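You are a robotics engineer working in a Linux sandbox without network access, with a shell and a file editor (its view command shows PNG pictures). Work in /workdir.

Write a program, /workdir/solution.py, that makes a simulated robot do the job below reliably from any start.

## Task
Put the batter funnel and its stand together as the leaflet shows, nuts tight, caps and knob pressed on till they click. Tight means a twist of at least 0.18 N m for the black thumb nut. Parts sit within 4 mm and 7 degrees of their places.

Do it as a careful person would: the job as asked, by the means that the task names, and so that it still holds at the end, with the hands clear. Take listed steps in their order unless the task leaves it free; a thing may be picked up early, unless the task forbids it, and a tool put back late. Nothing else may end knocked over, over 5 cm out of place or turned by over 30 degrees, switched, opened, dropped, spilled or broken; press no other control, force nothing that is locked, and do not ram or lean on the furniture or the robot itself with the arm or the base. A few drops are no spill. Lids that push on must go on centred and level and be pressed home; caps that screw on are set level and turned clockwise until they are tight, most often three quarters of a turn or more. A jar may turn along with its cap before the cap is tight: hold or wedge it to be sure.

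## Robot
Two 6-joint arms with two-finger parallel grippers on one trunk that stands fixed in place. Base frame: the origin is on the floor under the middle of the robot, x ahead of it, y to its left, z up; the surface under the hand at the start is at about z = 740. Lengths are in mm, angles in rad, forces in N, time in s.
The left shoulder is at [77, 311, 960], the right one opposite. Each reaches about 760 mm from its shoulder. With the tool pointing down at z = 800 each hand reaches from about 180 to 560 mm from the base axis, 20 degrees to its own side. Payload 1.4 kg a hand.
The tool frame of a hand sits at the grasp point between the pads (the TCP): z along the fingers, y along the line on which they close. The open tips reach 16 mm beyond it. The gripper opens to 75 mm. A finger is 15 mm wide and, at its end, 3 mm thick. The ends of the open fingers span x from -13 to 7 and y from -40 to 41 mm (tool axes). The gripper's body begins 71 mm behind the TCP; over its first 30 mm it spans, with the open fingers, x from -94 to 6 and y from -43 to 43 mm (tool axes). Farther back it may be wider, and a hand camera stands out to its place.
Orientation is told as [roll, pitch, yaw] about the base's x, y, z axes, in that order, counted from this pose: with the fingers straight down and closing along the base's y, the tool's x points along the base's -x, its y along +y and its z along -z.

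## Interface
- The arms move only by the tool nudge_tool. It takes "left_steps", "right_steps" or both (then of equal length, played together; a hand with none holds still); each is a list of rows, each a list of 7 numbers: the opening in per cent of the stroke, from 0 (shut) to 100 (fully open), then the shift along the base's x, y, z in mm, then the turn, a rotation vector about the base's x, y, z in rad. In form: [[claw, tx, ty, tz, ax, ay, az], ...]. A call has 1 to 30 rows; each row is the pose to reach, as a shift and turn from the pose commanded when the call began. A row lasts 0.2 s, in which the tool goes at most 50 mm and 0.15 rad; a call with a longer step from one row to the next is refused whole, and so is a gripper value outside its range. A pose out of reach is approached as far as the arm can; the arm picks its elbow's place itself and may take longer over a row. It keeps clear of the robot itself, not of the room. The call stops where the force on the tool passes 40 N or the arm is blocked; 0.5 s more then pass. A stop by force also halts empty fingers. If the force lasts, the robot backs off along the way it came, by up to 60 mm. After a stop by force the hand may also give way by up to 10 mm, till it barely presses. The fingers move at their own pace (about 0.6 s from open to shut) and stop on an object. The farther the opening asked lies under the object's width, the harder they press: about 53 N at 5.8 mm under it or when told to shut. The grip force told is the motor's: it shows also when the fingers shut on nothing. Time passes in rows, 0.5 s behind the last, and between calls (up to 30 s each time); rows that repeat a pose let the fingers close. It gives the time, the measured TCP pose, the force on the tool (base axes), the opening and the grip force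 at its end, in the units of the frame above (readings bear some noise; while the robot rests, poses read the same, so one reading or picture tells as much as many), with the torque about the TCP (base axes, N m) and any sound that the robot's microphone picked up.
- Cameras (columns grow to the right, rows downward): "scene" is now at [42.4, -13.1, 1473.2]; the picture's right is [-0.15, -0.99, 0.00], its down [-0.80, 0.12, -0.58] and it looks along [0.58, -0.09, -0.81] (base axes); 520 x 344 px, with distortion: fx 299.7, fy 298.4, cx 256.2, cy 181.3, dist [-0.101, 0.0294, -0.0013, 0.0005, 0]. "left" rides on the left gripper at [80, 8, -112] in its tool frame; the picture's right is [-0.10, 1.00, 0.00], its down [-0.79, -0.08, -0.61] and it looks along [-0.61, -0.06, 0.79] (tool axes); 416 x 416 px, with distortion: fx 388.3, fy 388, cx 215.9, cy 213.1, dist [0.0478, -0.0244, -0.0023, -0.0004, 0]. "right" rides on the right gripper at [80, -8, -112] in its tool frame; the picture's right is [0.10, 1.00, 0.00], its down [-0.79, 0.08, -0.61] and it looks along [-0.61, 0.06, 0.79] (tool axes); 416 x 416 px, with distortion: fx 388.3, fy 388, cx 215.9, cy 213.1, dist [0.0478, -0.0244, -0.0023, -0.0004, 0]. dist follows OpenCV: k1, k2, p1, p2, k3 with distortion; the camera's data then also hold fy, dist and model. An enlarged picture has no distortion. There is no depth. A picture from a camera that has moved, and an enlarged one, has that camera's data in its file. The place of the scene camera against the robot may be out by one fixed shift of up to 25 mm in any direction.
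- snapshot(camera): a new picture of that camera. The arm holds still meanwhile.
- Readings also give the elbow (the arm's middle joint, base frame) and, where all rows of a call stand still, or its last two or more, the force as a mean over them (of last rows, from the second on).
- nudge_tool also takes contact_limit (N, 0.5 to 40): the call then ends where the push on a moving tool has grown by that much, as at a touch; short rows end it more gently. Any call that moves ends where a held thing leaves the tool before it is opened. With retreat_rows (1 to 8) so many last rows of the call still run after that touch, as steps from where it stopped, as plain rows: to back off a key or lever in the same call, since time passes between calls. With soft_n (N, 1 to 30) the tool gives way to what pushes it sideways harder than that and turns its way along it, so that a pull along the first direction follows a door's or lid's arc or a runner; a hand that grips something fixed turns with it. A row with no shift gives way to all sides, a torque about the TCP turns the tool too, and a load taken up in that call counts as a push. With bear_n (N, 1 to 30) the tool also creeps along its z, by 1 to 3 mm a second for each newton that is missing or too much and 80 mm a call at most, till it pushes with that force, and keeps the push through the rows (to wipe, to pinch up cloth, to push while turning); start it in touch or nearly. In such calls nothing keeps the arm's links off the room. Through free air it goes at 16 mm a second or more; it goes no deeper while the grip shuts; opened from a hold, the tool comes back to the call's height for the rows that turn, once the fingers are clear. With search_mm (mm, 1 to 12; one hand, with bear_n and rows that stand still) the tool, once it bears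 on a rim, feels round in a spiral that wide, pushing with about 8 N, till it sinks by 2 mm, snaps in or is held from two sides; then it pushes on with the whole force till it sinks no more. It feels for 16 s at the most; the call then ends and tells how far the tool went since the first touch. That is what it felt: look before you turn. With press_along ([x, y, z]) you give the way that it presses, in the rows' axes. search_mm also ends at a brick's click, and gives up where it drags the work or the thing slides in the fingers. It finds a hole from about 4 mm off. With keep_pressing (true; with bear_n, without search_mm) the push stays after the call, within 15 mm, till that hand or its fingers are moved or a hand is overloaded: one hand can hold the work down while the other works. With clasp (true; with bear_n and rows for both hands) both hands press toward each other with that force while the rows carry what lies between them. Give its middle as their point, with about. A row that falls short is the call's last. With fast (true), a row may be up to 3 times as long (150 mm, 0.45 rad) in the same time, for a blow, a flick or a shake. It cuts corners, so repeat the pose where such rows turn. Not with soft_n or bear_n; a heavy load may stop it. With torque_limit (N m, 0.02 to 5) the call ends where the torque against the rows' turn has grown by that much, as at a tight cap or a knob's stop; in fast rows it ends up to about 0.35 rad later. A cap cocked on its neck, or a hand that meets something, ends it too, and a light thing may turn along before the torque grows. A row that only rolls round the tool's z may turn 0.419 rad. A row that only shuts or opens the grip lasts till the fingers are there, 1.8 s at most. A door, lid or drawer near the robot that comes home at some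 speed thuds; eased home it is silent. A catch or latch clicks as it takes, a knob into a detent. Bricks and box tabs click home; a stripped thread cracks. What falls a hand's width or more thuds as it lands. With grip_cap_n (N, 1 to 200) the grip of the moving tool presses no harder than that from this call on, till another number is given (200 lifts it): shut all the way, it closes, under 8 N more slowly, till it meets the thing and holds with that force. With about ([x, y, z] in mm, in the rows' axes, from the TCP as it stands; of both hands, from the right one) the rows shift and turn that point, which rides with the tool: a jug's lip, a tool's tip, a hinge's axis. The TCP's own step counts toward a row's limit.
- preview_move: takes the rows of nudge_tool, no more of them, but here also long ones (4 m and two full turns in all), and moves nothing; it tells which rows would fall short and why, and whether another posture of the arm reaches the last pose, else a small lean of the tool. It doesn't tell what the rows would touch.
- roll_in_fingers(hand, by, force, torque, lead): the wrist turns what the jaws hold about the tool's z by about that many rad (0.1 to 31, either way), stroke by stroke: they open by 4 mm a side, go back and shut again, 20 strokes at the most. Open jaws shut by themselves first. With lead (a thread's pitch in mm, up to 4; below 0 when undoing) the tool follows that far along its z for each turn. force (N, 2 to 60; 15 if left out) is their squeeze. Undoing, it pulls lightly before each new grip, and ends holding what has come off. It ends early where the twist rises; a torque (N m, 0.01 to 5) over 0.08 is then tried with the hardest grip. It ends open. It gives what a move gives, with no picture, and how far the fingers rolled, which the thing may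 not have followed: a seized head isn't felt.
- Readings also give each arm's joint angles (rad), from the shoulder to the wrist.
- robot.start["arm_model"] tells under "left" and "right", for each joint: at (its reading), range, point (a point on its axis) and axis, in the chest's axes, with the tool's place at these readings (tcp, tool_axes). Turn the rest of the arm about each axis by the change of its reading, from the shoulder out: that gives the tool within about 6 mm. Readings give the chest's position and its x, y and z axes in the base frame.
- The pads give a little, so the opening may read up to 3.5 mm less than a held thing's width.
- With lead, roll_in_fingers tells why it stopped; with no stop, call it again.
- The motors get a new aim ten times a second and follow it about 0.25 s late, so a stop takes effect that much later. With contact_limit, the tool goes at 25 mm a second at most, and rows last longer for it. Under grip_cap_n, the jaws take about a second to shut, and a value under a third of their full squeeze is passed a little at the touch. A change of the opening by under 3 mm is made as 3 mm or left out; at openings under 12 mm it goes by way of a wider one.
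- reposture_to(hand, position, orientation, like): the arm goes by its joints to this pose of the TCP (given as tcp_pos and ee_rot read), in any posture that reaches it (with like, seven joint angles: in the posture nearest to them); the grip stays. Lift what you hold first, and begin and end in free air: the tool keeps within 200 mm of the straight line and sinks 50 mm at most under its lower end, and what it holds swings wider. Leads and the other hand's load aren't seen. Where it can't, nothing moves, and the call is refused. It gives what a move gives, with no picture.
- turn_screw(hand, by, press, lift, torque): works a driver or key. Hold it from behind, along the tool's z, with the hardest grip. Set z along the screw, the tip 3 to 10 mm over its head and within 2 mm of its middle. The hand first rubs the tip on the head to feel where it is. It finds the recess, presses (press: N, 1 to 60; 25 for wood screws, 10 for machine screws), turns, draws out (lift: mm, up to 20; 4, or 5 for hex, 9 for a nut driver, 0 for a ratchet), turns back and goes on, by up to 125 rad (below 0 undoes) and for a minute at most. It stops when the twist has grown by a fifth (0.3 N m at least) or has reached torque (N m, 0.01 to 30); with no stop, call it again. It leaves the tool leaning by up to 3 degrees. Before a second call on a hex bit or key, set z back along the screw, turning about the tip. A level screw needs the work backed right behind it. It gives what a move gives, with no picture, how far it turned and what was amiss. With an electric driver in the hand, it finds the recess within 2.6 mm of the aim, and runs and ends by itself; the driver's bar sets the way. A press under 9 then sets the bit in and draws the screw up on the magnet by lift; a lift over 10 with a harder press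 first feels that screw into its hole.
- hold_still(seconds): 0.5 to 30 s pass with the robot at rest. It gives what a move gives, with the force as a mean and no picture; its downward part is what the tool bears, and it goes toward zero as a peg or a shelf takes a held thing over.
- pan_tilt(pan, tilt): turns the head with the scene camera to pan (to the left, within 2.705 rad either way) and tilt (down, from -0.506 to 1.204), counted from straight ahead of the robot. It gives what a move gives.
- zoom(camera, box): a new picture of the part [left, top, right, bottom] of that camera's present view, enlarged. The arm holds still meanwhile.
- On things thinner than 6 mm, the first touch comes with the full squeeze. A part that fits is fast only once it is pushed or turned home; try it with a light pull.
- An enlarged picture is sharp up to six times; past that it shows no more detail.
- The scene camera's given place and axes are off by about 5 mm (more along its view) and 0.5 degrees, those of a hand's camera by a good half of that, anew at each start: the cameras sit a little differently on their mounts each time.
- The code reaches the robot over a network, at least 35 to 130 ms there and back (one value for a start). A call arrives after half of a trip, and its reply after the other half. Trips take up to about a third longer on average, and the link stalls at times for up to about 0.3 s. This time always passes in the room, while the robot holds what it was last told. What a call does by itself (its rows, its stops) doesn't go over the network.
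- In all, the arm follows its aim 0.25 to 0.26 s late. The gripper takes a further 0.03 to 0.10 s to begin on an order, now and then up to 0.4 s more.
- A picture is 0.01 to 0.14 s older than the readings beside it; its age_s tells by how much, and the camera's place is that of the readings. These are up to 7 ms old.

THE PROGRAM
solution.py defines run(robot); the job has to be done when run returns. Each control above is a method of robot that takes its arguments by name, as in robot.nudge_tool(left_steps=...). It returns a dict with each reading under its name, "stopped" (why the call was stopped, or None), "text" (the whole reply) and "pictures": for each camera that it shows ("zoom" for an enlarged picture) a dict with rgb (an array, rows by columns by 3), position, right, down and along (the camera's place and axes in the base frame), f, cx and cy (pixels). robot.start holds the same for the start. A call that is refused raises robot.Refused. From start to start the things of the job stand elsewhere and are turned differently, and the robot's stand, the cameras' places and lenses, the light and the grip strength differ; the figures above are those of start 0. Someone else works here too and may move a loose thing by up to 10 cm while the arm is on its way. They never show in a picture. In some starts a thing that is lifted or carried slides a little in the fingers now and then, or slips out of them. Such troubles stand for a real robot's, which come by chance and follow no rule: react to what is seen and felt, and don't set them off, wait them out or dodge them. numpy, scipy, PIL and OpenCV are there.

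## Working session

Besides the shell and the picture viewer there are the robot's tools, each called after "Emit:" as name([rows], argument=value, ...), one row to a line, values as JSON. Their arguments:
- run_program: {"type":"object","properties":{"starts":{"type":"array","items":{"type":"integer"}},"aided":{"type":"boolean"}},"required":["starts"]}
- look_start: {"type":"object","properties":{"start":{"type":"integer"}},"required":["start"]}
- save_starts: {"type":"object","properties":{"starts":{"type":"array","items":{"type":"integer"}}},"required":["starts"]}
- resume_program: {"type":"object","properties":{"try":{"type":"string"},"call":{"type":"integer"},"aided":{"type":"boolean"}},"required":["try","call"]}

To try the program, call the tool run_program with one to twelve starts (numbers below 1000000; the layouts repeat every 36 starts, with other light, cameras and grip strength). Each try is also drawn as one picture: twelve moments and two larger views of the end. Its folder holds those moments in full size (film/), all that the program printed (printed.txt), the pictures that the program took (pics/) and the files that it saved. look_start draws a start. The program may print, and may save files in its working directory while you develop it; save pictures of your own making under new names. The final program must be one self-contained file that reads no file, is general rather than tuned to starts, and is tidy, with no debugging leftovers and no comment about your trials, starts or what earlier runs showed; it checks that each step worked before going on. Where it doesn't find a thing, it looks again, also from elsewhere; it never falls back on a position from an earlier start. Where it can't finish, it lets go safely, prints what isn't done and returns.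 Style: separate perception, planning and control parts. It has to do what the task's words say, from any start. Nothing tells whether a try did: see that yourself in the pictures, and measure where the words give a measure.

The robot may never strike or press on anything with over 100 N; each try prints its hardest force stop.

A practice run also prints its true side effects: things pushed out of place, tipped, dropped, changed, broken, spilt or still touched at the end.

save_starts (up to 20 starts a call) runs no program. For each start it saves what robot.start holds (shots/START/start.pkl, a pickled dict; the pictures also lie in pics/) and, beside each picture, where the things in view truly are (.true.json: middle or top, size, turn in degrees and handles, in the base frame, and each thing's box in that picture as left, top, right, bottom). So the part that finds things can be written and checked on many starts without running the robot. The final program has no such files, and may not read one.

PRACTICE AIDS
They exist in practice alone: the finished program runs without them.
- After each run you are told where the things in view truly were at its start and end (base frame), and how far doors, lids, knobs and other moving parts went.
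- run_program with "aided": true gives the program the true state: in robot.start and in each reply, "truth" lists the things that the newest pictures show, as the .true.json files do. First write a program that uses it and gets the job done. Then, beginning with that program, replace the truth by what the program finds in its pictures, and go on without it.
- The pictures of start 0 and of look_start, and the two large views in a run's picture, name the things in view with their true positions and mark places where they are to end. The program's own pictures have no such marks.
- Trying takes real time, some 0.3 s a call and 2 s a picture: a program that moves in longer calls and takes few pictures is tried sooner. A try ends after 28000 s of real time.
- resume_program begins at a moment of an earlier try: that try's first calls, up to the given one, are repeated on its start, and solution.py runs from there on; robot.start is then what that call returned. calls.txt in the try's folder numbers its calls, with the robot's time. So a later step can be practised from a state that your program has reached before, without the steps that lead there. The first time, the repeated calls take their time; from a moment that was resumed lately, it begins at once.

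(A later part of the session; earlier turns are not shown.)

```bash
cd /workdir && cat dev/drive.py && cat src/f_finding.py
```

```text
"""dev driver: logging, checkpoints, truth-fed survey"""
import core, pickle, time, os, glob, sys, traceback
from tools import *
STATE=dict(n=0,looks=0,follow=[],job=None,t0=time.time(),truth={})
def log(*a):
    j=STATE['job']; t=j.rig.reply['time_s'] if j else 0
    with open('log.txt','a') as f: print(f"[{STATE['n']} {t:.0f}s]",*a,file=f)
class Wrap:
    def __init__(s,r): s.r=r; s.start=r.start; s.Refused=r.Refused
    def __getattr__(s,name):
        def f(**k):
            rep=getattr(s.r,name)(**k); STATE['n']+=1
            if rep.get('stopped'): log('STOPPED',rep['stopped'])
            odd=[l for l in rep['text'].splitlines() if name not in('zoom','snapshot') and not l.startswith(('time_s','left_','right_','chest','head','left joints','right joints','stops so'))]
            odd=[l for l in odd if 'stopped' not in l]
            if odd: log('TEXT',' | '.join(odd)[:300])
            if 'truth' in rep: STATE['last_truth']=rep['truth']
            return rep
        return f
def name_of(b): return b.kind.name if hasattr(b,'kind') else [k for k,v in vars(core).items() if v is b.shape][0]
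def trace(tag,*a):
    if tag=='follow': STATE['follow'].append(a); return
    if tag=='look':
        pic,bodies,blockers,fit=a; k=STATE['looks']=STATE['looks']+1; os.makedirs('looks',exist_ok=True)
        side=[h.side for h in STATE['job'].rig.hands if h.camera is pic.camera]
        B=pic.camera.belief; saved=B.save(); before=[inverse(pic.camera.T)@b.T for b in bodies]
        if fit.change is not None: B.restore(saved,fit.change)
        pic.T=pic.camera.T; rgb=pic.rgb; pic.rgb=bright(rgb); im=overlay(pic,bodies,blockers,px=7); pic.rgb=rgb
        if side: pickle.dump((dict(freeze(pic),rgb=cv2.imencode('.png',pic.rgb)[1]),[(name_of(b),b.T) for b in bodies],[(name_of(b),b.T) for b in blockers if hasattr(b,'kind') and b not in bodies],[(h.T,round(h.width)) for h in STATE['job'].rig.hands]),open(f'looks/{k:03d}.fit','wb'))
        mv=[np.linalg.norm(apply(inverse(pic.T)@b.T,b.shape.middle)-apply(o,b.shape.middle)) for b,o in zip(bodies,before)]
        B.restore(saved); pic.T=pic.camera.T
        im=np.ascontiguousarray(im[::-1,::-1] if side else im); cv2.putText(im,f"{k} {fit.score:.2f}",(4,20),0,.6,(255,255,0),2); save_img(f'looks/{k:03d}.jpg',im)
        log(f'look {k}',side[0][0] if side else 'head',f'{fit.score:.2f} s{fit.surprise:.1f}',*[f"{name_of(b)}:{fit.score_of(b):.2f}/{len(fit.hits.get(b,()))}/{m:.1f}" for b,m in zip(bodies,mv)]); return
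    if tag=='identify':
        pic,rated,canvas=a; rated=[(g.search,g) for g in rated]; S,best=max(rated,key=lambda p:p[1].merit,default=(None,None)); k=STATE['looks']=STATE['looks']+1; os.makedirs('looks',exist_ok=True)
        side=[h.side for h in STATE['job'].rig.hands if h.camera is pic.camera]; im=bright(pic.rgb); where=(); found=best is not None and best.sure
        tilt=lambda T: round(np.degrees(np.arccos(T[2,2].clip(-1,1))))
        if best is not None and best.fitted is not None:
            rgb=pic.rgb; pic.rgb=im; im=overlay(pic,[Solid(S.kind.shape,at=best.fitted)],S.scene.blockers(),px=7); pic.rgb=rgb; where=(apply(best.fitted,S.kind.shape.middle),)
        name=S.kind.name if S else '-'
        im=np.ascontiguousarray(im[::-1,::-1] if side else im); cv2.putText(im,f"{k} {name} {'' if found else 'NO'}",(4,20),0,.6,(255,255,0),2); save_img(f'looks/{k:03d}.jpg',im)
        gs=sorted([(s,g) for s,g in rated if g.fitted is not None],key=lambda p:-p[1].merit)
        STATE.setdefault('rated',[]).append((k,[(s.kind.name,apply(g.fitted,s.kind.shape.middle),tilt(g.fitted),*g.notes,g.sure,g.merit) for s,g in gs]))
        if side or STATE.get('keep'): pickle.dump((freeze(pic),[(s.kind.name,g.fitted,g.merit) for s,g in gs],STATE.get('last_truth')),open(f'looks/{k:03d}.pkl','wb'))
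        rival=[(s,g) for s,g in gs if s is not gs[0][0] or (abs if s.kind.flips else float)(g.fitted[:3,2]@gs[0][1].fitted[:3,2])<.8][:1]
        if gs and S.kind.colour!='steel':
            row=[canvas.tones*(.6+.4*canvas.free[:,None])]
            for s_,g in gs[:1]+rival:
                canvas.compare(s_.kind,g.fitted); layers,used,pred,shown=canvas.last; d=canvas.blurred(canvas.backdrop*~shown[:,None]); d[used]+=pred; row.append(d)
            row=np.hstack([cv2.resize(np.uint8(np.clip(r*1.2,0,255)).reshape(canvas.side,canvas.side,3),(166,166),interpolation=cv2.INTER_CUBIC)[::-1 if side else 1,::-1 if side else 1] for r in (row+[0*row[0]])[:3]])
            cv2.putText(row,f"{k} "+' '.join(f"{s_.kind.name[-3:]}{tilt(g.fitted)}:{g.merit:.0f}" for s_,g in gs[:1]+rival),(4,16),0,.5,(255,0,0),1); save_img(f'looks/{k:03d}r.jpg',row)
        log(f'ident {k}',side[0][0] if side else 'head',name,'OK' if found else 'no',*where,*[f"[{s.kind.name[-3:]} {tilt(g.fitted)} e{g.notes[0]:.2f} c{g.notes[1]:.2f} g{g.notes[2]:.2f} m{g.merit:.4g}]" for s,g in gs[:1]+rival]); return
    if tag=='TROUBLE':
        checkpoint(STATE['job'],'t')
        if not isinstance(a[-1],Trouble): log('BUG Error',traceback.format_exc())
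    log(tag,*[round(float(v),2) if isinstance(v,(float,np.floating)) else v for v in a])
core.trace=trace
SHARED={id(v):('g',k) for k,v in vars(core).items() if isinstance(v,Shape)}; SHARED.update({id(v):('k',k) for k,v in KINDS.items()}); SHARED.update({id(v):('p',k) for k,v in enumerate(PLACES)})
class P(pickle.Pickler):
    def persistent_id(s,o): return ('r',0) if isinstance(o,Wrap) else SHARED.get(id(o))
def checkpoint(job,tag):
    os.makedirs('ck',exist_ok=True); job.rig.reply={k:v for k,v in job.rig.reply.items() if k!='pictures'}
    with open(f"ck/{STATE['n']:04d}_{tag}.pkl",'wb') as f: P(f).dump((job,STATE['n'],STATE['looks']))
    log('CHECKPOINT',tag,f"real {time.time()-STATE['t0']:.0f} cpu {time.process_time():.0f}")
def load(path,robot):
    class U(pickle.Unpickler):
        def persistent_load(s,i): return robot if i[0]=='r' else {'g':vars(core),'k':KINDS,'p':PLACES}[i[0]][i[1]]
    job,STATE['n'],STATE['looks']=U(open(path,'rb')).load()
    if not hasattr(job,'done'):
        job.done=[p for p in PLACES if p.name in getattr(job.scene,'fitted',())]; job.rig.clicked=False
        for h in job.rig.hands: h.limbs=[Solid(s) for s in LIMBS]
    for h in job.rig.hands: h.__dict__.setdefault('span',75.); h.__dict__.setdefault('widths',(0,0))
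    job.rig.__dict__.setdefault('popped',0)
    for p in job.scene.parts: p.__dict__.setdefault("sightings",[])
    if not hasattr(job.scene,"leaflet"): job.scene.leaflet=job.scene.furniture[1]=Solid(LEAFLET,at=pose(p=[230,0,TABLE_Z]))
    return job
def drive(robot,resume=None,stop=None,hook=None,skip=(),tries=3):
    core.ATTEMPTS=tries
    robot=Wrap(robot)
    try:
        if robot.start['time_s']>0:
            paths=[p for r in resume.split() for p in glob.glob('/workdir/runs/'+r)]
            def misfit(p):
                r=load(p,robot).rig.reply; return abs(r['time_s']-robot.start['time_s'])/10+sum(np.abs(np.subtract(r[k],robot.start[k])).sum() for k in('left_tcp_pos','right_tcp_pos'))
            path=min(paths,key=misfit); job=STATE['job']=load(path,robot); log('RESUMED',path)
        else:
            job=STATE['job']=Job(robot); job.prepare(); log('MISSING',[p.kind.name for p in job.scene.parts if p.state=='missing']); checkpoint(job,'p')
        if not job.done and 'p' not in skip: job.clear_site()
        if hook: return hook(job)
        for k,place in enumerate(PLACES[:stop]):
            if place not in job.done and k not in skip:
                checkpoint(job,str(k)); log('=====',place.name)
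                job.complete(place)
                if job.rig.popped: log('MEND'); job.mend()
        checkpoint(job,'end'); job.finish(); print('done')
    except Exception:
        log(traceback.format_exc()); print('failed')
# ======================================================================================
# Perception: finding things by their colour and outline
# ======================================================================================

FIXED = np.zeros((6, 6))
COLOURS = ("steel", "red", "yellow", "blue", "black", "coiled")
SEARCHED = (400.0, 640.0)
LEANS = (0.35, 0.7, 1.1, 1.95, 2.35, 2.75)


def chroma(rgb):
    """Each pixel's logarithmic red and blue against its green."""
    logs = np.log(np.asarray(rgb, np.float32) + 6)
    return logs[..., [0, 2]] - logs[..., 1:2]


def colour_cast(rgb):
    """The chroma of grey in a wide view, most of which is the grey room."""
    tints = chroma(cv2.blur(np.asarray(rgb), (5, 5))).reshape(-1, 2)
    cast = np.zeros(2)
    for within in (0.3, 0.15, 0.1):
        cast = np.median(tints[np.abs(tints - cast).max(1) <= max(within, np.abs(tints - cast).max(1).min())], axis=0)
    return cast


def ripple(picture, scale):
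    """The contrast of patches of stripes as fine as a spring's coils."""
    grey = np.log(cv2.GaussianBlur(picture.rgb.astype(np.float32).mean(2), (0, 0), max(0.25 * scale, 0.5)) + 6)
    small, large = (cv2.getStructuringElement(cv2.MORPH_ELLIPSE, (int(mm * scale) | 1,) * 2) for mm in (3.6, 6))
    contrast = cv2.morphologyEx(grey, cv2.MORPH_CLOSE, small) - cv2.morphologyEx(grey, cv2.MORPH_OPEN, small)
    return cv2.morphologyEx(cv2.GaussianBlur(contrast, (0, 0), 0.7 * scale), cv2.MORPH_OPEN, large)


def colour_map(picture, cast, colour):
    """How much each pixel looks like a part of this colour, from -1 to 1."""
    if colour == "coiled":
        contrast = ripple(picture, picture.scale_at(picture.on_level(picture.size / 2, BOARD_Z)[0]))
        return np.clip((contrast - np.median(contrast) - 0.12) / 0.08, -1, 1)
    rgb = cv2.GaussianBlur(picture.rgb, (0, 0), 0.8)
    red, blue = np.moveaxis(chroma(rgb) - cast, -1, 0)
    shade = np.log(rgb.max(2) + 6.0)
    shade = np.percentile(shade, 80) - shade
    likeness = {"red": (red - 0.48) / 0.15,
                "blue": (blue - red - 0.45) / 0.2,
                "yellow": (-blue - 0.78) / 0.15,
                "brass": (-blue - 0.52) / 0.15,
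                "black": np.minimum((shade - 0.5 + 1.5 * np.minimum(blue + 0.1, 0)) / 0.2, (0.35 - np.maximum(red, blue)) / 0.1),
                "steel": (0.25 - np.hypot(red, blue)) / 0.1}[colour]
    return np.clip(likeness, -1, 1).astype(np.float32)


def find_board(picture):
    """The pose of the board's middle that best explains the wood colour in a picture, or None."""
    cell = 5.0
    x, y = np.meshgrid(np.arange(50, 950, cell), np.arange(-900, 900, cell), indexing="ij")
    u = picture.project(np.stack([x, y, np.full_like(x, BOARD_Z)], -1)).astype(np.float32)
    tint = chroma(cv2.GaussianBlur(picture.rgb, (0, 0), 1.0)) @ np.float32([1, -1])
    wood = cv2.remap(np.float32(tint - np.median(tint) > 0.35), u, None, cv2.INTER_LINEAR)
    cells = np.stack(np.meshgrid(np.arange(-260, 261, cell), np.arange(-500, 501, cell), indexing="ij"), -1)
    best = (0.45, None)
    for yaw in np.radians(np.arange(-12, 13, 2)):
        local = cells @ turning(EZ, yaw)[:2, :2]
        plate = (local > PLATE.low[:2]).all(-1) & (local < PLATE.high[:2]).all(-1)
        template = np.float32((np.abs(local) < BOARD_HALF).all(-1) & ~plate)
        _, score, _, (column, row) = cv2.minMaxLoc(cv2.matchTemplate(wood, template, cv2.TM_CCOEFF_NORMED))
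        if score > best[0]:
            best = (score, pose(turning(EZ, yaw), [x[row, column] + 260, y[row, column] + 500, 0]))
    return best[1]


def find_leaflet(picture):
    """The pose of the leaflet's foot at which a picture is brightest just inside its rim, against just outside."""
    rim = np.linspace(LEAFLET_CORNERS, np.roll(LEAFLET_CORNERS, 1, 0), 14)[1:-1].reshape(-1, 3)
    outward = unit(rim - LEAFLET_CORNERS.mean(0))
    x, y, yaw = (a.ravel() for a in np.meshgrid(np.arange(170, 300, 4), np.arange(-200, 200, 5), np.arange(-0.26, 0.27, 0.02)))
    poses, grey = pose(turning(EZ, yaw), np.c_[x, y, np.full(len(x), TABLE_Z)]), picture.smooth.mean(2)[None]
    inside, outside = (values_at(grey, 0, picture.project(apply(poses, rim + mm * outward))) for mm in (-6, 6))
    return poses[np.clip(inside - outside, -8, 12).mean(1).argmax()]


def peaks(values, apart, least):
    """The highest local peaks of a map, as (value, [row, column])."""
    at = np.argwhere((values == cv2.dilate(values, np.ones((int(apart) | 1,) * 2))) & (values > least))
    return sorted(zip(values[tuple(at.T)], at), key=lambda peak: -peak[0])[:8]


def values_at(maps, layer, u):
    where = np.rint(u).astype(int)
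    return maps[layer, np.clip(where[..., 1], 0, maps.shape[1] - 1), np.clip(where[..., 0], 0, maps.shape[2] - 1)]


def respun(picture, T, blockers):
    """The funnel's pose spun about its axis to where its ears show, if that is plainly elsewhere; else None."""
    poses, scale = T @ pose(turning(EZ, np.arange(0, np.pi, 0.04))), picture.scale_at(T[:3, 3])
    shrink, worths = int(np.clip(2 ** np.round(np.log2(scale)), 1, 8)), []
    for spun in poses:
        rows = visible_edges(picture, Solid(FUNNEL, at=spun), blockers, 2 * scale)
        u, normals, _ = edge_geometry(picture, spun, rows[np.hypot(*rows[:, :2].T) > FUNNEL.high[0] + 1])
        worths.append((values_at(picture.edge_maps(shrink), directions(normals), (u + 0.5) / shrink - 0.5) - 0.1).sum())
    trace('respun', worths[0], max(worths), np.argmax(worths), np.median(worths))  #DEV
    return poses[np.argmax(worths)] if max(worths) > max(0, worths[-1], *worths[:2]) + 12 else None


def depths(body, eye, ends):
    back = inverse(body.T)
    return body.shape.meets(apply(back, eye), apply(back, ends))


def misfit(errors):
    return np.log1p((errors * errors).sum(-1) / 150)


class Canvas:
    """A coarse cut-out of a picture round a point, against which drawings of a part are checked."""

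    LIGHTS = unit([(0, 0, 1), (1, 0, 0.8), (-1, 0, 0.8), (0, 1, 0.8), (0, -1, 0.8)])

    def __init__(self, scene, picture, cast, kind, point, radius):
        scale = picture.scale_at(point)
        step = max(min(kind.size / 50, 1.6) * scale, 1.0)
        steps = np.arange(-radius * scale, radius * scale, step)
        self.u = picture.project(point) + np.stack(np.meshgrid(steps, steps), -1).reshape(-1, 2)
        self.side, self.grain, self.part_size = len(steps), step / scale, kind.size
        layers = np.dstack([picture.tones, colour_map(picture, cast, kind.colour), colour_map(picture, cast, "brass")])
        layers = cv2.GaussianBlur(layers, (0, 0), 0.5 * step)[tuple(np.clip(np.rint(self.u), 0, picture.size - 1).astype(int).T[::-1])]
        self.colour, self.brass = layers[:, 3], layers[:, 4]
        self.tones = 25 * layers[:, [3, 3, 3]] if kind.colour == "coiled" else layers[:, :3]
        self.eye = picture.T[:3, 3]
        self.ends = self.eye + 2000 * picture.rays(self.u)
        floors = np.array([depths(body, self.eye, self.ends) for body in (scene.table, scene.board, scene.plate)])
        self.depth = np.minimum(floors.min(0), 1)
        self.X = self.eye + self.depth[:, None] * (self.ends - self.eye)
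        free = (self.depth < 1) & (self.u > 0).all(1) & (self.u < picture.size - 1).all(1)
< truncated lines 231-232 >
        faces = 2 * floors.argmin(0) + (np.abs(self.X[:, 2:] - [TABLE_Z, BOARD_Z, PLATE_Z]).min(1) < 1)
        self.backdrop = np.zeros_like(self.tones)
        for face in np.unique(faces):
            shown = (faces == face) & self.free & (self.colour < 0)
            self.backdrop[faces == face] = np.median(self.tones[shown if shown.any() else faces == face], axis=0)

    def blurred(self, layers, sigma=0.8):
        return cv2.GaussianBlur(np.float32(layers).reshape(self.side, self.side, -1), (0, 0), sigma).reshape(len(layers), -1)

    def compare(self, kind, T):
        """Draw the part, lit and coloured as suits the picture best.

        Returns how much misfit that removes (for each square mm), and how well the part's colours lie inside
        its silhouette and not outside (from -1 to 1).
        """
        shape, back = kind.shape, inverse(T)
        depth = depths(Solid(shape, at=T), self.eye, self.ends)
        shown = depth < self.depth
        X = apply(back, self.eye + depth[shown, None] * (self.ends[shown] - self.eye))
        normals, insert = shape.normals(X), np.hypot(X[:, :1], X[:, 1:2]) < kind.insert
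        lit = np.stack([np.ones(len(X))] + [np.sqrt(np.maximum(normals @ way, 0)) * ~shape.blocks(X + 0.3 * normals, X + 300 * way)
                                            for way in self.LIGHTS @ T[:3, :3]], 1)
        layers = np.zeros((len(shown), 9))
        layers[shown, :8] = np.c_[lit * ~insert, lit[:, :2] * insert]
        near = ~shown & (np.linalg.norm(self.X - apply(T, shape.middle), axis=1) < kind.size / 2 + 15)
        layers[near, 8] = np.exp(-np.maximum(shape.distance(apply(back, self.X[near])), 0) / 3)
        layers = self.blurred(layers)
        used = self.free & (layers[:, [0, 6, 8]].sum(1) > 0.03)
        A, wanted = layers[used], (self.tones - self.blurred(self.backdrop * ~shown[:, None]))[used]
        before = after = misfit((self.tones - self.blurred(self.backdrop))[used])
        weights = np.ones(len(A))
        for _ in range(3):
            B = A.T * weights
            after = misfit(wanted - A @ np.linalg.solve(B @ A + 0.05 * np.eye(9), B @ wanted))
            weights = np.exp(-after)
        self.last = (layers, used, A @ np.linalg.solve(B @ A + 0.05 * np.eye(9), B @ wanted), shown)  #DEV
        cover = self.blurred(np.isfinite(depth), 2.5 / self.grain)[:, 0]
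        inside, beside = self.free & shown & (cover > 0.55), self.free & (cover > 0.02) & (cover < 0.15)
        suits = np.where(layers[:, 6] > 0.5, self.brass, self.colour)[inside].sum() / (inside.sum() + 30)
        return (before - after).sum() * self.grain ** 2, (suits - self.colour[beside].sum() / (beside.sum() + 30)) / 2


@dataclass
class Guess:
    """A pose that a part may have, how far off it may be, and how likely it is beforehand (over 1: seen there before).

    Once rated, it has a fitted pose and a merit against other guesses, and is sure or not.
    """

    T: np.ndarray
    shift: tuple
    turn: tuple
    odds: float = 1.0
    fitted: np.ndarray = None
    merit: float = 0.0
    sure: bool = False
    search: object = None

    def adopt(self):
        """If the guess is sure, and there is room and a part left for it, believe that the part lies so."""
        search = self.search
        part = self.sure and (search.part if search.part.state == "missing" else search.scene.missing(search.kind))
        if part and search.scene.has_room(part, self.T):
            part.state = "loose" if search.fit(self, part).accept(0.35) else "missing"
            part.sightings += [(search.eye, part.middle)] if part.state == "loose" else []
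        return bool(part) and part.state == "loose"


class Search:
    """A picture in which a part is looked for. What known things cover says nothing for or against it."""

    def __init__(self, scene, eye, picture, part):
        self.scene, self.picture, self.part, self.kind = scene, picture, part, part.kind
        self.eye = picture.T[:3, 3]
        grid = np.stack(np.meshgrid(*[np.arange(1.5, n, 4) for n in picture.size]), -1)
        X = picture.on_level(grid.reshape(-1, 2), BOARD_Z)
        free = (picture.depth(X) > 0) & (X[:, 0] > TABLE_EDGE) & (np.abs(X[:, :2]) < SEARCHED).all(1)
        free[free] = unhidden(X[free], self.eye, scene.coverings())
        free = cv2.erode(np.float32(free).reshape(grid.shape[:2]), np.ones((3, 3)))
        self.free = cv2.resize(free, None, fx=4, fy=4)[:picture.size[1], :picture.size[0]]
        self.colours = colour_map(picture, eye.cast, self.kind.colour) * self.free

    def patches(self):
        """Points, each with its weight, where the picture shows a patch of the part's colour and size."""
        picture, kind = self.picture, self.kind
        evidence, least = np.maximum(self.colours, 0), 0.05 if kind.large else 0.15
        sigma = min(kind.size / 3.5 * picture.scale_at(picture.on_level(picture.size / 2, BOARD_Z)[0]), 70)
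        height = max(kind.half_height(turning(EY, rest.tilt)) for rest in kind.rests)
        return [(weight, picture.on_level(at[::-1], BOARD_Z + height)[0])
                for weight, at in peaks(cv2.GaussianBlur(evidence, (0, 0), sigma), 2 * sigma, least)]

    def unexplained_edges(self, shrink, scale):
        """The picture's edge maps without the edges of known things."""
        picture, clear = self.picture, self.free.copy()
        for body in (self.scene.table, self.scene.board, self.scene.plate):
            for u in picture.project(apply(body.T, visible_edges(picture, body, [], 4)[:, :3])):
                cv2.circle(clear, np.int32(u), int(4 * scale), 0, -1)
        maps = picture.edge_maps(shrink)
        return (maps - maps.mean(0)) * cv2.resize(clear, maps.shape[:0:-1], interpolation=cv2.INTER_AREA)

    def outlines(self, rest):
        """Points, each with its weight, where the picture shows edges like those of the part in this rest."""
        picture, kind = self.picture, self.kind
        middle = picture.on_level(picture.size / 2, BOARD_Z + kind.half_height(turning(EY, rest.tilt)))[0]
        scale = picture.scale_at(middle)
        shrink = int(np.clip(2 ** np.round(np.log2(2.5 * scale)), 1, 8))
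        steps = np.arange(-170, 171, 4.0)
        shifts = np.stack(np.meshgrid(steps, steps, [0.0]), -1).reshape(-1, 1, 3)
        maps, worth = np.pad(self.unexplained_edges(shrink, scale), ((0, 0), (1, 1), (1, 1))), np.zeros(len(shifts))
        for R in kind.orientations(rest.tilt, 0.16, spins=[0.0]):
            T = kind.centred(R, middle)
            rows = visible_edges(picture, Solid(kind.shape, at=T), [], kind.size * scale / 12)
            if len(rows) >= 12:
                u, ways = picture.project(apply(T, rows[:, :3]) + shifts), directions(edge_geometry(picture, T, rows)[1])
                edges = values_at(maps, ways, (u + 0.5) / shrink + 0.5)
                worth = np.maximum(worth, np.average(edges, 1, np.bincount(ways)[ways] ** -0.5))
        worth *= middle[0] + shifts[:, 0, 0] > TABLE_EDGE
        found = peaks(np.float32(worth).reshape(len(steps), -1), 20, 0.06)
        return [(weight, middle + [*steps[at[::-1]], 0]) for weight, at in found]

    def on_sight_line(self, point, z):
        return self.eye + (point - self.eye) * (z - self.eye[2]) / (point[2] - self.eye[2])

    def outline(self, T):
        """The edge samples of the part in a pose: their pixels and normals, and which of them bound its silhouette."""
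        picture, shape = self.picture, self.kind.shape
        spacing = max(self.kind.size * picture.scale_at(apply(T, shape.middle)) / 25, 3)
        rows = visible_edges(picture, Solid(shape, at=T), [], spacing)
        u, normals, _ = edge_geometry(picture, T, rows)
        eye, beside = apply(inverse(T), self.eye), rows[:, :3] + 1.5 * rows[:, 6:9]
        return u, normals, (rows[:, 9] > 0) & ~shape.blocks(2 * beside - eye, eye)

    def slide(self, R, point, reach):
        """The best match of the part's edges, with these axes, near a point's sight line: its worth and middle."""
        point = self.on_sight_line(point, self.scene.floor_at(point) + self.kind.half_height(R))
        (u, normals, bounds), scale = self.outline(self.kind.centred(R, point)), self.picture.scale_at(point)
        if bounds.sum() < 12:
            return -np.inf, point
        shrink = int(np.clip(2 ** np.round(np.log2(scale * np.clip(self.kind.size / 25, 0.9, 3.5))), 1, 8))
        steps = np.arange(-int(reach * scale / shrink), int(reach * scale / shrink) + 1) * shrink
        shifts = np.stack(np.meshgrid(steps, steps), -1).reshape(-1, 1, 2)
        edges = values_at(self.picture.edge_maps(shrink), directions(normals), (u + shifts + 0.5) / shrink - 0.5)
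        inside, outside = (values_at(self.colours[None], 0, (u + side * (1.3 * scale + 1) * normals)[bounds] + shifts)
                           for side in (-1, 1))
        worth = edges.mean(1) + 0.2 * (inside - outside).mean(1) * (self.kind.colour != "steel")
        best = worth.argmax()
        return worth[best], self.picture.on_level(self.picture.project(point) + shifts[best, 0], point[2])[0]

    def level_guesses(self, R, point):
        kind, guesses = self.kind, []
        for floor in (PLATE_Z, BOARD_Z, TABLE_Z):
            middle = self.on_sight_line(point, floor + kind.half_height(R))
            if floor in self.scene.floor_at(middle + 2.5 * np.array([EX, -EX, EY, -EY])):
                askew = kind.large and kind.half_height(R) < 60
                doubts = ((5, 5, 4), (0.05, 0.05, 0.08)) if askew else ((2.5, 2.5, 0.6), (0.015, 0.015, 0.2))
                guesses.append(Guess(kind.centred(R, middle), *doubts, 1.0 if R[2, 2] > 0.9 else 0.96))
        return guesses

    def leaning_guesses(self, R, point):
        """The pose with these axes that has one side on a step and the other on the floor below, if there is one."""
        skin = (self.kind.shape.skin - self.kind.shape.middle) @ R.T
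        middles = np.array([self.on_sight_line(point, z + self.kind.half_height(R)) for z in (TABLE_Z, BOARD_Z)])
        floors = self.scene.floor_at(middles[:, None] + skin)
        gaps = np.where(floors > floors.min(1, keepdims=True), middles[:, None, 2] + skin[:, 2] - floors, np.inf).min(1)
        fits = (np.abs(gaps) < 4.5) & (floors.min(1) == (TABLE_Z, BOARD_Z))
        return [Guess(self.kind.centred(R, middle), (1.5, 1.5, 1.5), (0.14, 0.14, 0.2), 0.93) for middle in middles[fits]]

    def guesses(self, point, reach):
        """The likeliest poses of a part that shows near this point."""
        kind, step = self.kind, np.clip(16 / self.kind.size, 0.1, 0.4)
        around = point + (kind.size / 2 + 18) * np.array([EX, -EX, EY, -EY])
        families = [([rest.tilt], self.level_guesses, 8 if kind.turns else 3) for rest in kind.rests]
        if not kind.large and np.ptp(self.scene.floor_at(around)) > 0:
            families.append((LEANS, self.leaning_guesses, 4))
        guesses = []
        for tilts, settle, count in families:
            slid = [(*self.slide(R, point, reach), R) for tilt in tilts for R in kind.orientations(tilt, step)]
            slid = sorted((s for s in slid if s[0] > 0.1), key=lambda s: -s[0])
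            taken = []
            for _, middle, R in slid[:30]:
                if len(taken) < count and all(self.differ(R, other) for other in taken) and settle(R, middle):
                    taken.append(R)
                    guesses += settle(R, middle)
        return guesses

    def differ(self, A, B):
        return ((A @ self.kind.symmetries[:, :3, :3]) * B).sum((1, 2)).max() < 1 + 2 * np.cos(0.28)

    def fit(self, guess, part):
        part.lay(guess.T, guess.shift, guess.turn)
        return match(self.picture, [part], self.scene.blockers())

    def weakest_side(self, T):
        """The share of edges found on that side of the part's silhouette where it is least."""
        u, normals, bounds = self.outline(T)
        hits = edge_hits(*self.picture.nearest_edges(u, normals, 2.5), self.picture.scale_at(T[:3, 3]))
        angles = np.arange(8) * np.pi / 4
        sides = (normals @ [np.cos(angles), np.sin(angles)] > 0.7).T & bounds & (values_at(self.free[None], 0, u) > 0)
        return min((hits[side].mean() for side in sides if side.sum() >= 3), default=1.0)

    def share_in_view(self, T, fit):
        shape, eye = self.kind.shape, apply(inverse(T), self.eye)
        rows = shape.edges(eye, 2.0)
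        return fit.length / (2.0 * (~shape.blocks(rows[:, :3] + 0.25 * rows[:, 6:9], eye)).sum())

    def crisp_length(self, T):
        """How much more of the part's edges in a pose shows crisply than dimly (mm)."""
        picture, scale = self.picture, self.picture.scale_at(T[:3, 3])
        rows = visible_edges(picture, Solid(self.kind.shape, at=T), self.scene.blockers(), 4)
        steps = picture.steps_across(*edge_geometry(picture, T, rows)[:2], 0.6 * scale) if len(rows) else np.zeros(0)
        return (steps / (steps + 15) - 0.4).sum() * 4 / scale

    def rate(self, guess, canvas):
        """Fit the part's edges from a guess on, and tell how well that explains the picture.

        Bare steel mirrors its surroundings, so only its edges count. From close by, a part's finer edges count too.
        """
        fit, belief, picture, kind = self.fit(guess, self.part), self.part.belief, self.picture, self.kind
        saved = belief.save()
        belief.restore(saved, fit.change)
        T = picture.T @ inverse(picture.camera.T) @ self.part.T
        belief.restore(saved)
        self.part.state, guess.search, seen_before = "missing", self, guess.odds > 1
        if fit.length < min(1.2 * kind.size, 50 if seen_before else np.inf) or not self.scene.has_room(self.part, T):
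            return guess
        guess.fitted = T
        if kind.colour == "steel":
            guess.merit = fit.score * guess.odds
            guess.sure = fit.score > 0.45 if seen_before else self.share_in_view(T, fit) > 0.55 and (
                fit.score > 0.75 or fit.score > 0.55 and self.weakest_side(T) > 0.25)
            guess.notes = (fit.score, self.weakest_side(T), self.share_in_view(T, fit))  #DEV
            return guess
        gain, colour = canvas.compare(kind, T)
        if picture.camera is self.scene.rig.head:
            guess.merit = gain * guess.odds * (1 + 0.2 * fit.score) * (1 + 0.3 * colour)
        else:
            edges = 2 * self.crisp_length(T) / canvas.part_size + 4 * fit.score
            guess.merit = gain + canvas.part_size ** 2 * (edges + 4 * colour + 7 * (guess.odds - 1) - self.part.off_sight(T))
        plain = colour > 0.45 and (kind.large or colour + 0.15 * gain / kind.size ** 2 > 0.8)
        end_on = kind.colour == "coiled" and abs(T[:3, 2] @ unit(T[:3, 3] - self.eye)) > 0.75
        guess.sure = (fit.score > 0.4 and plain or seen_before and fit.score + colour > 1.1
                      or end_on and fit.score > 0.62 and fit.score + colour > 0.95)
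        guess.notes = (fit.score, colour, gain / kind.size ** 2)  #DEV
        return guess
```

```bash
cd /workdir && cat src/g_scene.py
```

```text
# ======================================================================================
# Perception: the board and the parts on it
# ======================================================================================


class Trouble(Exception):
    """A look, a move or a step went otherwise than planned."""


class Gone(Trouble):
    """A part isn't where it was left."""


class Lost(Trouble):
    """A search of the whole table hasn't found a part."""


def zoom_box(view, points, margin, least=70):
    """The part of a camera's view, of the view's own proportions, that shows these points with a margin (mm)."""
    points = np.atleast_2d(points)
    u = view.project(points)
    span = np.ptp(u, axis=0) + 2 * margin * view.scale_at(points.mean(0))
    size = view.size * np.clip((span / view.size).max(), least / view.size[0], 1)
    corner = np.clip((u.min(0) + u.max(0) - size) / 2, 0, view.size - size)
    return None if size[0] > 0.85 * view.size[0] else np.r_[corner, corner + size]


class Part(Body):
    """One part of the job: missing, loose, held or fitted."""

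    def __init__(self, belief, kind):
        super().__init__(belief, kind.shape, np.eye(4), FIXED)
        self.kind, self.state, self.tried, self.sightings = kind, "missing", [], []

    @property
    def middle(self):
        return apply(self.T, self.shape.middle)

    @property
    def corners(self):
        return apply(self.T, self.shape.corners)

    @property
    def points(self):
        """Points just inside the part's surface."""
        skin = self.shape.skin[::len(self.shape.skin) // 60 + 1]
        return apply(self.T, 0.8 * skin + 0.2 * self.shape.middle)

    def play(self, shift, turn, axes=np.eye(3), about=None):
        """The covariance of shifts and turns along these world axes, about a point of the part (else its middle)."""
        A = adjoint(pose(self.T[:3, :3].T @ axes, self.shape.middle if about is None else about))
        if self.kind.turns == 0:
            A[5] = 0
        return A @ spread(shift, turn) @ A.T

    def slip(self, hand, slack):
        """The covariance of a slide and a turn between a hand's pads."""
        return slack ** 2 * self.play([1.5, 0.3, 1.5], [0.012, 0.05, 0.012], hand.T[:3, :3], apply(inverse(self.value), PAD))

    def distrust(self, grips):
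        """A cost for each grip, by how often it or another one at the same angle has failed on this part."""
        failures = sum((np.abs(grips.T - T)[:, :3, :size].max((1, 2)) < 0.1) for T in self.tried for size in (3, 3, 4))
        return np.where(failures < 6, failures, np.inf)

    def off_sight(self, T):
        """A cost for a pose that lies beside the lines along which the part was sighted before."""
        misses = [np.cross(apply(T, self.shape.middle) - middle, unit(middle - eye)) for eye, middle in self.sightings]
        return np.mean([min(miss @ miss / 36, 3) for miss in misses] or [0])

    def lay(self, T, shift, turn):
        """Believe that the part lies loose about here. On its side it may have rolled."""
        self.reset(T, FIXED)
        self.loosen(self.play(shift, turn) + self.play(0.0, [0, 0, 0.3 * np.hypot(*T[:2, 2])], T[:3, :3]))
        self.state = "loose"


class Scene:
    """Everything on the table, as far as it is known."""

    def __init__(self, rig):
        belief = rig.belief
        self.rig = rig
        self.plate = Body(belief, PLATE, pose(p=PLATE_Z * EZ), FIXED)
        self.board = Body(belief, BOARD, np.eye(4), spread([1.0, 1.0, 0.5], [0.0005, 0.0005, 0.002]))
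        self.holders = Body(belief, HOLDERS, np.eye(4), spread([0.7, 0.7, 0.2], 0.0005), self.board)
        self.table, self.platform = Solid(TABLE), Solid(PLATFORM, rig.base)
        self.floors = [self.board, self.table, self.platform]
        self.leaflet = Solid(LEAFLET)
        self.furniture = [self.holders, self.leaflet, Solid(TOWEL)]
        self.parts = [Part(belief, KINDS[place.kind]) for place in PLACES]
        self.fitted = {"plate": self.plate}
        self.hints, self.refuted = [], []

    def known(self, but=None):
        return [p for p in self.parts if p.state != "missing" and p is not but]

    def loose(self, kind):
        return [p for p in self.parts if p.state == "loose" and p.kind is kind]

    def things(self, but=None):
        return [self.plate, *self.furniture, *(p for p in self.known(but) if p.state != "held")]

    def obstacles(self, but=None):
        return self.floors + self.things(but)

    def blockers(self):
        return [self.board, self.plate, self.holders, self.platform, *self.known(), *self.rig.arms()]

    def coverings(self):
        return [self.platform, Solid(SOCKETS_AND_PEGS, self.plate), *self.furniture, *self.known(), *self.rig.arms()]

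    def clutter(self):
        """The layer over the table in which unknown things may lie."""
        return Solid(TALL_CLUTTER if any(p.kind.large and p.state == "missing" for p in self.parts) else LOW_CLUTTER)

    def target(self, place, part=None):
        """The pose of a place; with a part, the one of its kind that lies nearest to the part's pose."""
        carrier = self.fitted[place.carrier].T
        T = pose((carrier if KINDS[place.kind].turns else self.plate.T)[:3, :3], apply(carrier, place.at))
        if place.guides == LEGS:
            off = np.array([apply(inverse(T) @ self.fitted[name].T, 150 * EZ)[:2] for name in LEGS]) - SOCKETS
            turn = np.mean([x * dy - y * dx for (x, y), (dx, dy) in zip(SOCKETS, off - off.mean(0))]) / 76 ** 2
            T = T @ pose(turning(EZ, turn), [*off.mean(0), 0])
        return T if part is None else part.kind.aligned(T, part.T)

    def obstacles_to_come(self, part):
        """What will stand about when the last part of this one's kind is due: the stand so far, and the parts left."""
        poses, due = {"plate": self.plate.T}, max(k for k, place in enumerate(PLACES) if place.kind == part.kind.name)
        for place in PLACES[:due]:
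            poses[place.name] = poses[place.carrier] @ pose(p=place.at)
        later = [KINDS[place.kind] for place in PLACES[due:]]
        return [*self.floors, self.plate, *self.furniture, *(p for p in self.known(part) if p.kind in later),
                *(Solid(KINDS[place.kind].shape, at=poses[place.name]) for place in PLACES[:due])]

    def error(self, part, place):
        """How far the part's tip is from its place along x, y and z, and by what angle the part is turned from it."""
        T = self.target(place, part)
        return np.r_[apply(part.T, place.tip) - apply(T, place.tip), np.linalg.norm(rotvec(part.T[:3, :3] @ T[:3, :3].T))]

    def install(self, part, place):
        part.hand_over(self.fitted[place.carrier], FIXED)
        if self.rig.clicked:
            part.reset(self.target(place, part), spread(0.5, 0.01), self.fitted[place.carrier])
        part.state, self.fitted[place.name] = "fitted", part

    def sway(self, place, amount):
        """Allow for the play of the fitted parts that a place depends on."""
        for other in PLACES:
            if other.name in (place.carrier, *place.guides) or other.name == "carrier ring" and other.name in self.fitted:
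                part = self.fitted[other.name]
                part.loosen(amount ** 2 * part.play(*other.sway, about=other.tip))
        self.plate.loosen(amount ** 2 * spread([0.3, 0.3, 0], [0, 0, 0.002]))

    def floor_at(self, X):
        """The height of the plate, board or table under these points."""
        local = apply(inverse(self.plate.T), X)[..., :2]
        on_plate = ((local > PLATE.low[:2]) & (local < PLATE.high[:2])).all(-1)
        on_board = (np.abs(np.asarray(X)[..., :2]) < BOARD_HALF).all(-1)
        return np.where(on_plate, PLATE_Z, np.where(on_board, BOARD_Z, TABLE_Z))

    def has_room(self, part, T):
        """Whether a part in this pose would be on the table, and stay out of the board, the plate and the other parts."""
        skin = apply(T, part.shape.skin)
        if skin[:, 0].mean() < TABLE_EDGE - 5:
            return False
        near = [p for p in self.known(part) if np.linalg.norm(p.middle - skin.mean(0)) < (p.kind.size + part.kind.size) * 0.7]
        sunk = self.floor_at(skin + 2 * np.sign(skin)) - skin[:, 2] > 3
        return sunk.mean() < 0.06 and all((p.shape.distance(apply(inverse(p.T), skin)) < 0.5).mean() < 0.2 for p in near)

    def in_sight(self, part, eye):
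        """Whether the other things leave most of a part to be seen from this point."""
        return unhidden(part.points, eye, self.obstacles(part)).mean() > 0.7

    def look(self, eye, bodies, points=None, margin=15.0, jolt=None):
        """Take a picture with a hand's camera or the head's, enlarged round the points, and fit the bodies to it.

        If the first body fits badly, it may have had a jolt: a twist with this covariance.
        """
        picture = eye.picture(None if points is None else zoom_box(eye.view(), points, margin))
        fit, belief = match(picture, bodies, self.blockers()), self.rig.belief
        if jolt is not None and fit.score_of(bodies[0]) < 0.7:
            before = belief.P.copy()
            bodies[0].loosen(jolt)
            wider = match(picture, bodies, self.blockers())
            if wider.score_of(bodies[0]) > max(fit.score_of(bodies[0]) + 0.1, 0.45):
                trace('jolt', fit.score_of(bodies[0]), wider.score_of(bodies[0]))  #DEV
                fit = wider
            else:
                belief.P = before
        trace('look', picture, bodies, self.blockers(), fit)  #DEV
        return fit

    def examine(self, eye, parts, point, reach, guesses=()):
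        """The best guess, from an enlarged picture, of how one of these missing parts lies near a point."""
        radius = 0.6 * max(part.kind.size for part in parts) + reach + 4
        picture = eye.picture(zoom_box(eye.view(), point, radius))
        canvas = Canvas(self, picture, eye.cast, parts[0].kind, point, radius)
        rated = [search.rate(guess, canvas) for search in [Search(self, eye, picture, part) for part in parts]
                 for guess in [*guesses, *(search.guesses(point, reach) if reach else [])]]
        for _ in range(0 if eye is self.rig or not reach else 2):
            leaning = sorted((g for g in rated if g.fitted is not None and g.turn[0] > 0.1), key=lambda g: -g.merit)
            rated += [g.search.rate(Guess(g.fitted, g.shift, g.turn, g.odds), canvas) for g in leaning[:4]]
        best = max(rated, key=lambda guess: guess.merit, default=Guess(pose(p=point), 0, 0))
        spun = respun(picture, best.fitted, self.blockers()) if parts[0].shape is FUNNEL and best.merit > 0.4 else None
        if spun is not None:
            best = best.search.rate(Guess(spun, best.shift, (*best.turn[:2], 0.04), best.odds), canvas)
            rated = [best]  #DEV
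        trace('identify', picture, rated, canvas)  #DEV
        return best

    def inspect(self, eye, part):
        """Find out from close by how a loose part lies. Returns whether it is there at all."""
        kind, point = part.kind, part.middle
        believed = Guess(part.T, (3, 3, 2.5), (0.03, 0.03, 0.05) if kind.large else (0.06, 0.06, 0.1), 1.04)
        part.state = "missing"
        best = self.examine(eye, [part], point, 0 if kind.large else 13, [believed])
        best.sure |= believed.sure
        if not best.adopt():
            part.sightings = []
            self.refuted += [] if kind.large else [(kind, point)]
        return part.state == "loose"

    def check_ears(self, eye, funnel):
        """Whether the funnel's ears are where they are believed to be. If not, the belief is put right."""
        picture = eye.picture(zoom_box(eye.view(), funnel.corners, 10))
        spun = respun(picture, funnel.T, [body for body in self.blockers() if body is not funnel])
        if spun is not None:
            funnel.reset(spun, funnel.play(2.0, 0.03), funnel.parent)
        return spun is None

    def in_holder(self, eye, part):
        """Look for a missing part in its holders, first upright and then leaning."""
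        for lean, home in itertools.product((0.02, 0.06), part.kind.homes):
            poses = [pose(R, apply(self.holders.T, home)) for R in part.kind.orientations(0, 0.4)[:8]]
            guesses = [Guess(T, (75 * lean, 75 * lean, 0.8), (lean, lean, 0.15)) for T in poses if self.has_room(part, T)]
            if guesses and part.state == "missing":
                self.examine(eye, [part], apply(poses[0], part.shape.middle), 0, guesses).adopt()

    def missing(self, kind):
        return next((p for p in self.parts if p.kind is kind and p.state == "missing"), None)

    def rivals(self, kind):
        """One missing part of this kind, and of each other kind that could be taken for it."""
        kinds = [k for k in KINDS.values() if k.colour == kind.colour and 0.7 < k.size / kind.size < 1.4]
        return list(filter(None, map(self.missing, [kind] if kind.large else kinds)))

    def try_spots(self, eye, kind, spots):
        """Examine the likeliest of these weighted spots for missing parts of a kind, and take the best guesses."""
        tried, guesses = [], []
        for _, spot in sorted(spots, key=lambda pair: -pair[0]):
            wanted = sum(p.kind is kind and p.state == "missing" for p in self.parts)
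            enough = sum(g.sure and g.search.kind is kind for g in guesses) >= wanted and len(tried) > wanted
            if not enough and len(tried) < (4 if kind.large else 12) and all(
                    np.linalg.norm(spot - other) > min(kind.size / 2, 40) for other in tried):
                tried.append(spot)
                guesses.append(self.examine(eye, self.rivals(kind), spot, 14 if kind.colour == "steel" else 0.3 * kind.size + 3))
        for guess, spot in sorted(zip(guesses, tried), key=lambda pair: -pair[0].merit):
            refuted = eye is self.rig and any(k is kind and np.linalg.norm(spot - at) < 20 for k, at in self.refuted)
            if refuted or not guess.adopt():
                self.hints.append((guess.merit, kind, spot))

    def scan(self, eye, boxes):
        """Look for the missing parts, the most striking first, in these parts of a camera's view.

        Steel parts that have fallen over come last, as other parts' edges can feign them.
        """
        pictures = [eye.picture(box) for box in boxes]
        kinds = sorted(KINDS.values(), key=lambda kind: (not kind.large, COLOURS.index(kind.colour), -kind.size))
        wanted = [(kind, rest) for kind in kinds for rest in (kind.rests if kind.colour == "steel" else [None])]
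        for kind, rest in sorted(wanted, key=lambda pair: bool(pair[1] and pair[1].tilt)):
            if self.missing(kind):
                searches = [Search(self, eye, picture, self.missing(kind)) for picture in pictures]
                self.try_spots(eye, kind, sum((s.outlines(rest) if rest else s.patches() for s in searches), []))

    def recheck(self, parts):
        """With the head's camera, check that the plate and these loose parts lie where they did."""
        jolt = spread([25, 25, 0], [0, 0, 0.1])
        fit = self.look(self.rig, [self.plate, self.board], apply(self.plate.T, PLATE.corners), 40, jolt)
        if not fit.accept() and len(fit.hits.get(self.plate, ())) > 150 and fit.score_of(self.plate) < 0.25:
            raise Trouble("the foot plate isn't where it was")
        for part in parts:
            part.hand_over(None, part.play([1.0, 1.0, 0.2], [0.004, 0.004, 0.02]))
            fit = self.look(self.rig, [part], part.corners, jolt=part.play([3, 3, 0.2], 0.04) if part.kind.large else None)
            if fit.length > 1.5 * part.kind.size and not fit.accept(0.4):
                part.state, part.sightings = "missing", []

    def survey(self):
        """With the head's camera, check the loose parts and look for the missing ones."""
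        rig, view = self.rig, self.rig.view()
        self.hints = []
        self.recheck([p for p in self.parts if p.state == "loose"])
        for part in self.parts:
            if part.state == "missing":
                self.in_holder(rig, part)
        middles = [(x, y, BOARD_Z) for x in (-125, 30, 185) for y in np.linspace(-470, 470, 5)]
        if any(part.state == "missing" for part in self.parts):
            self.scan(rig, [zoom_box(view, middle, 100) for middle in middles])
```

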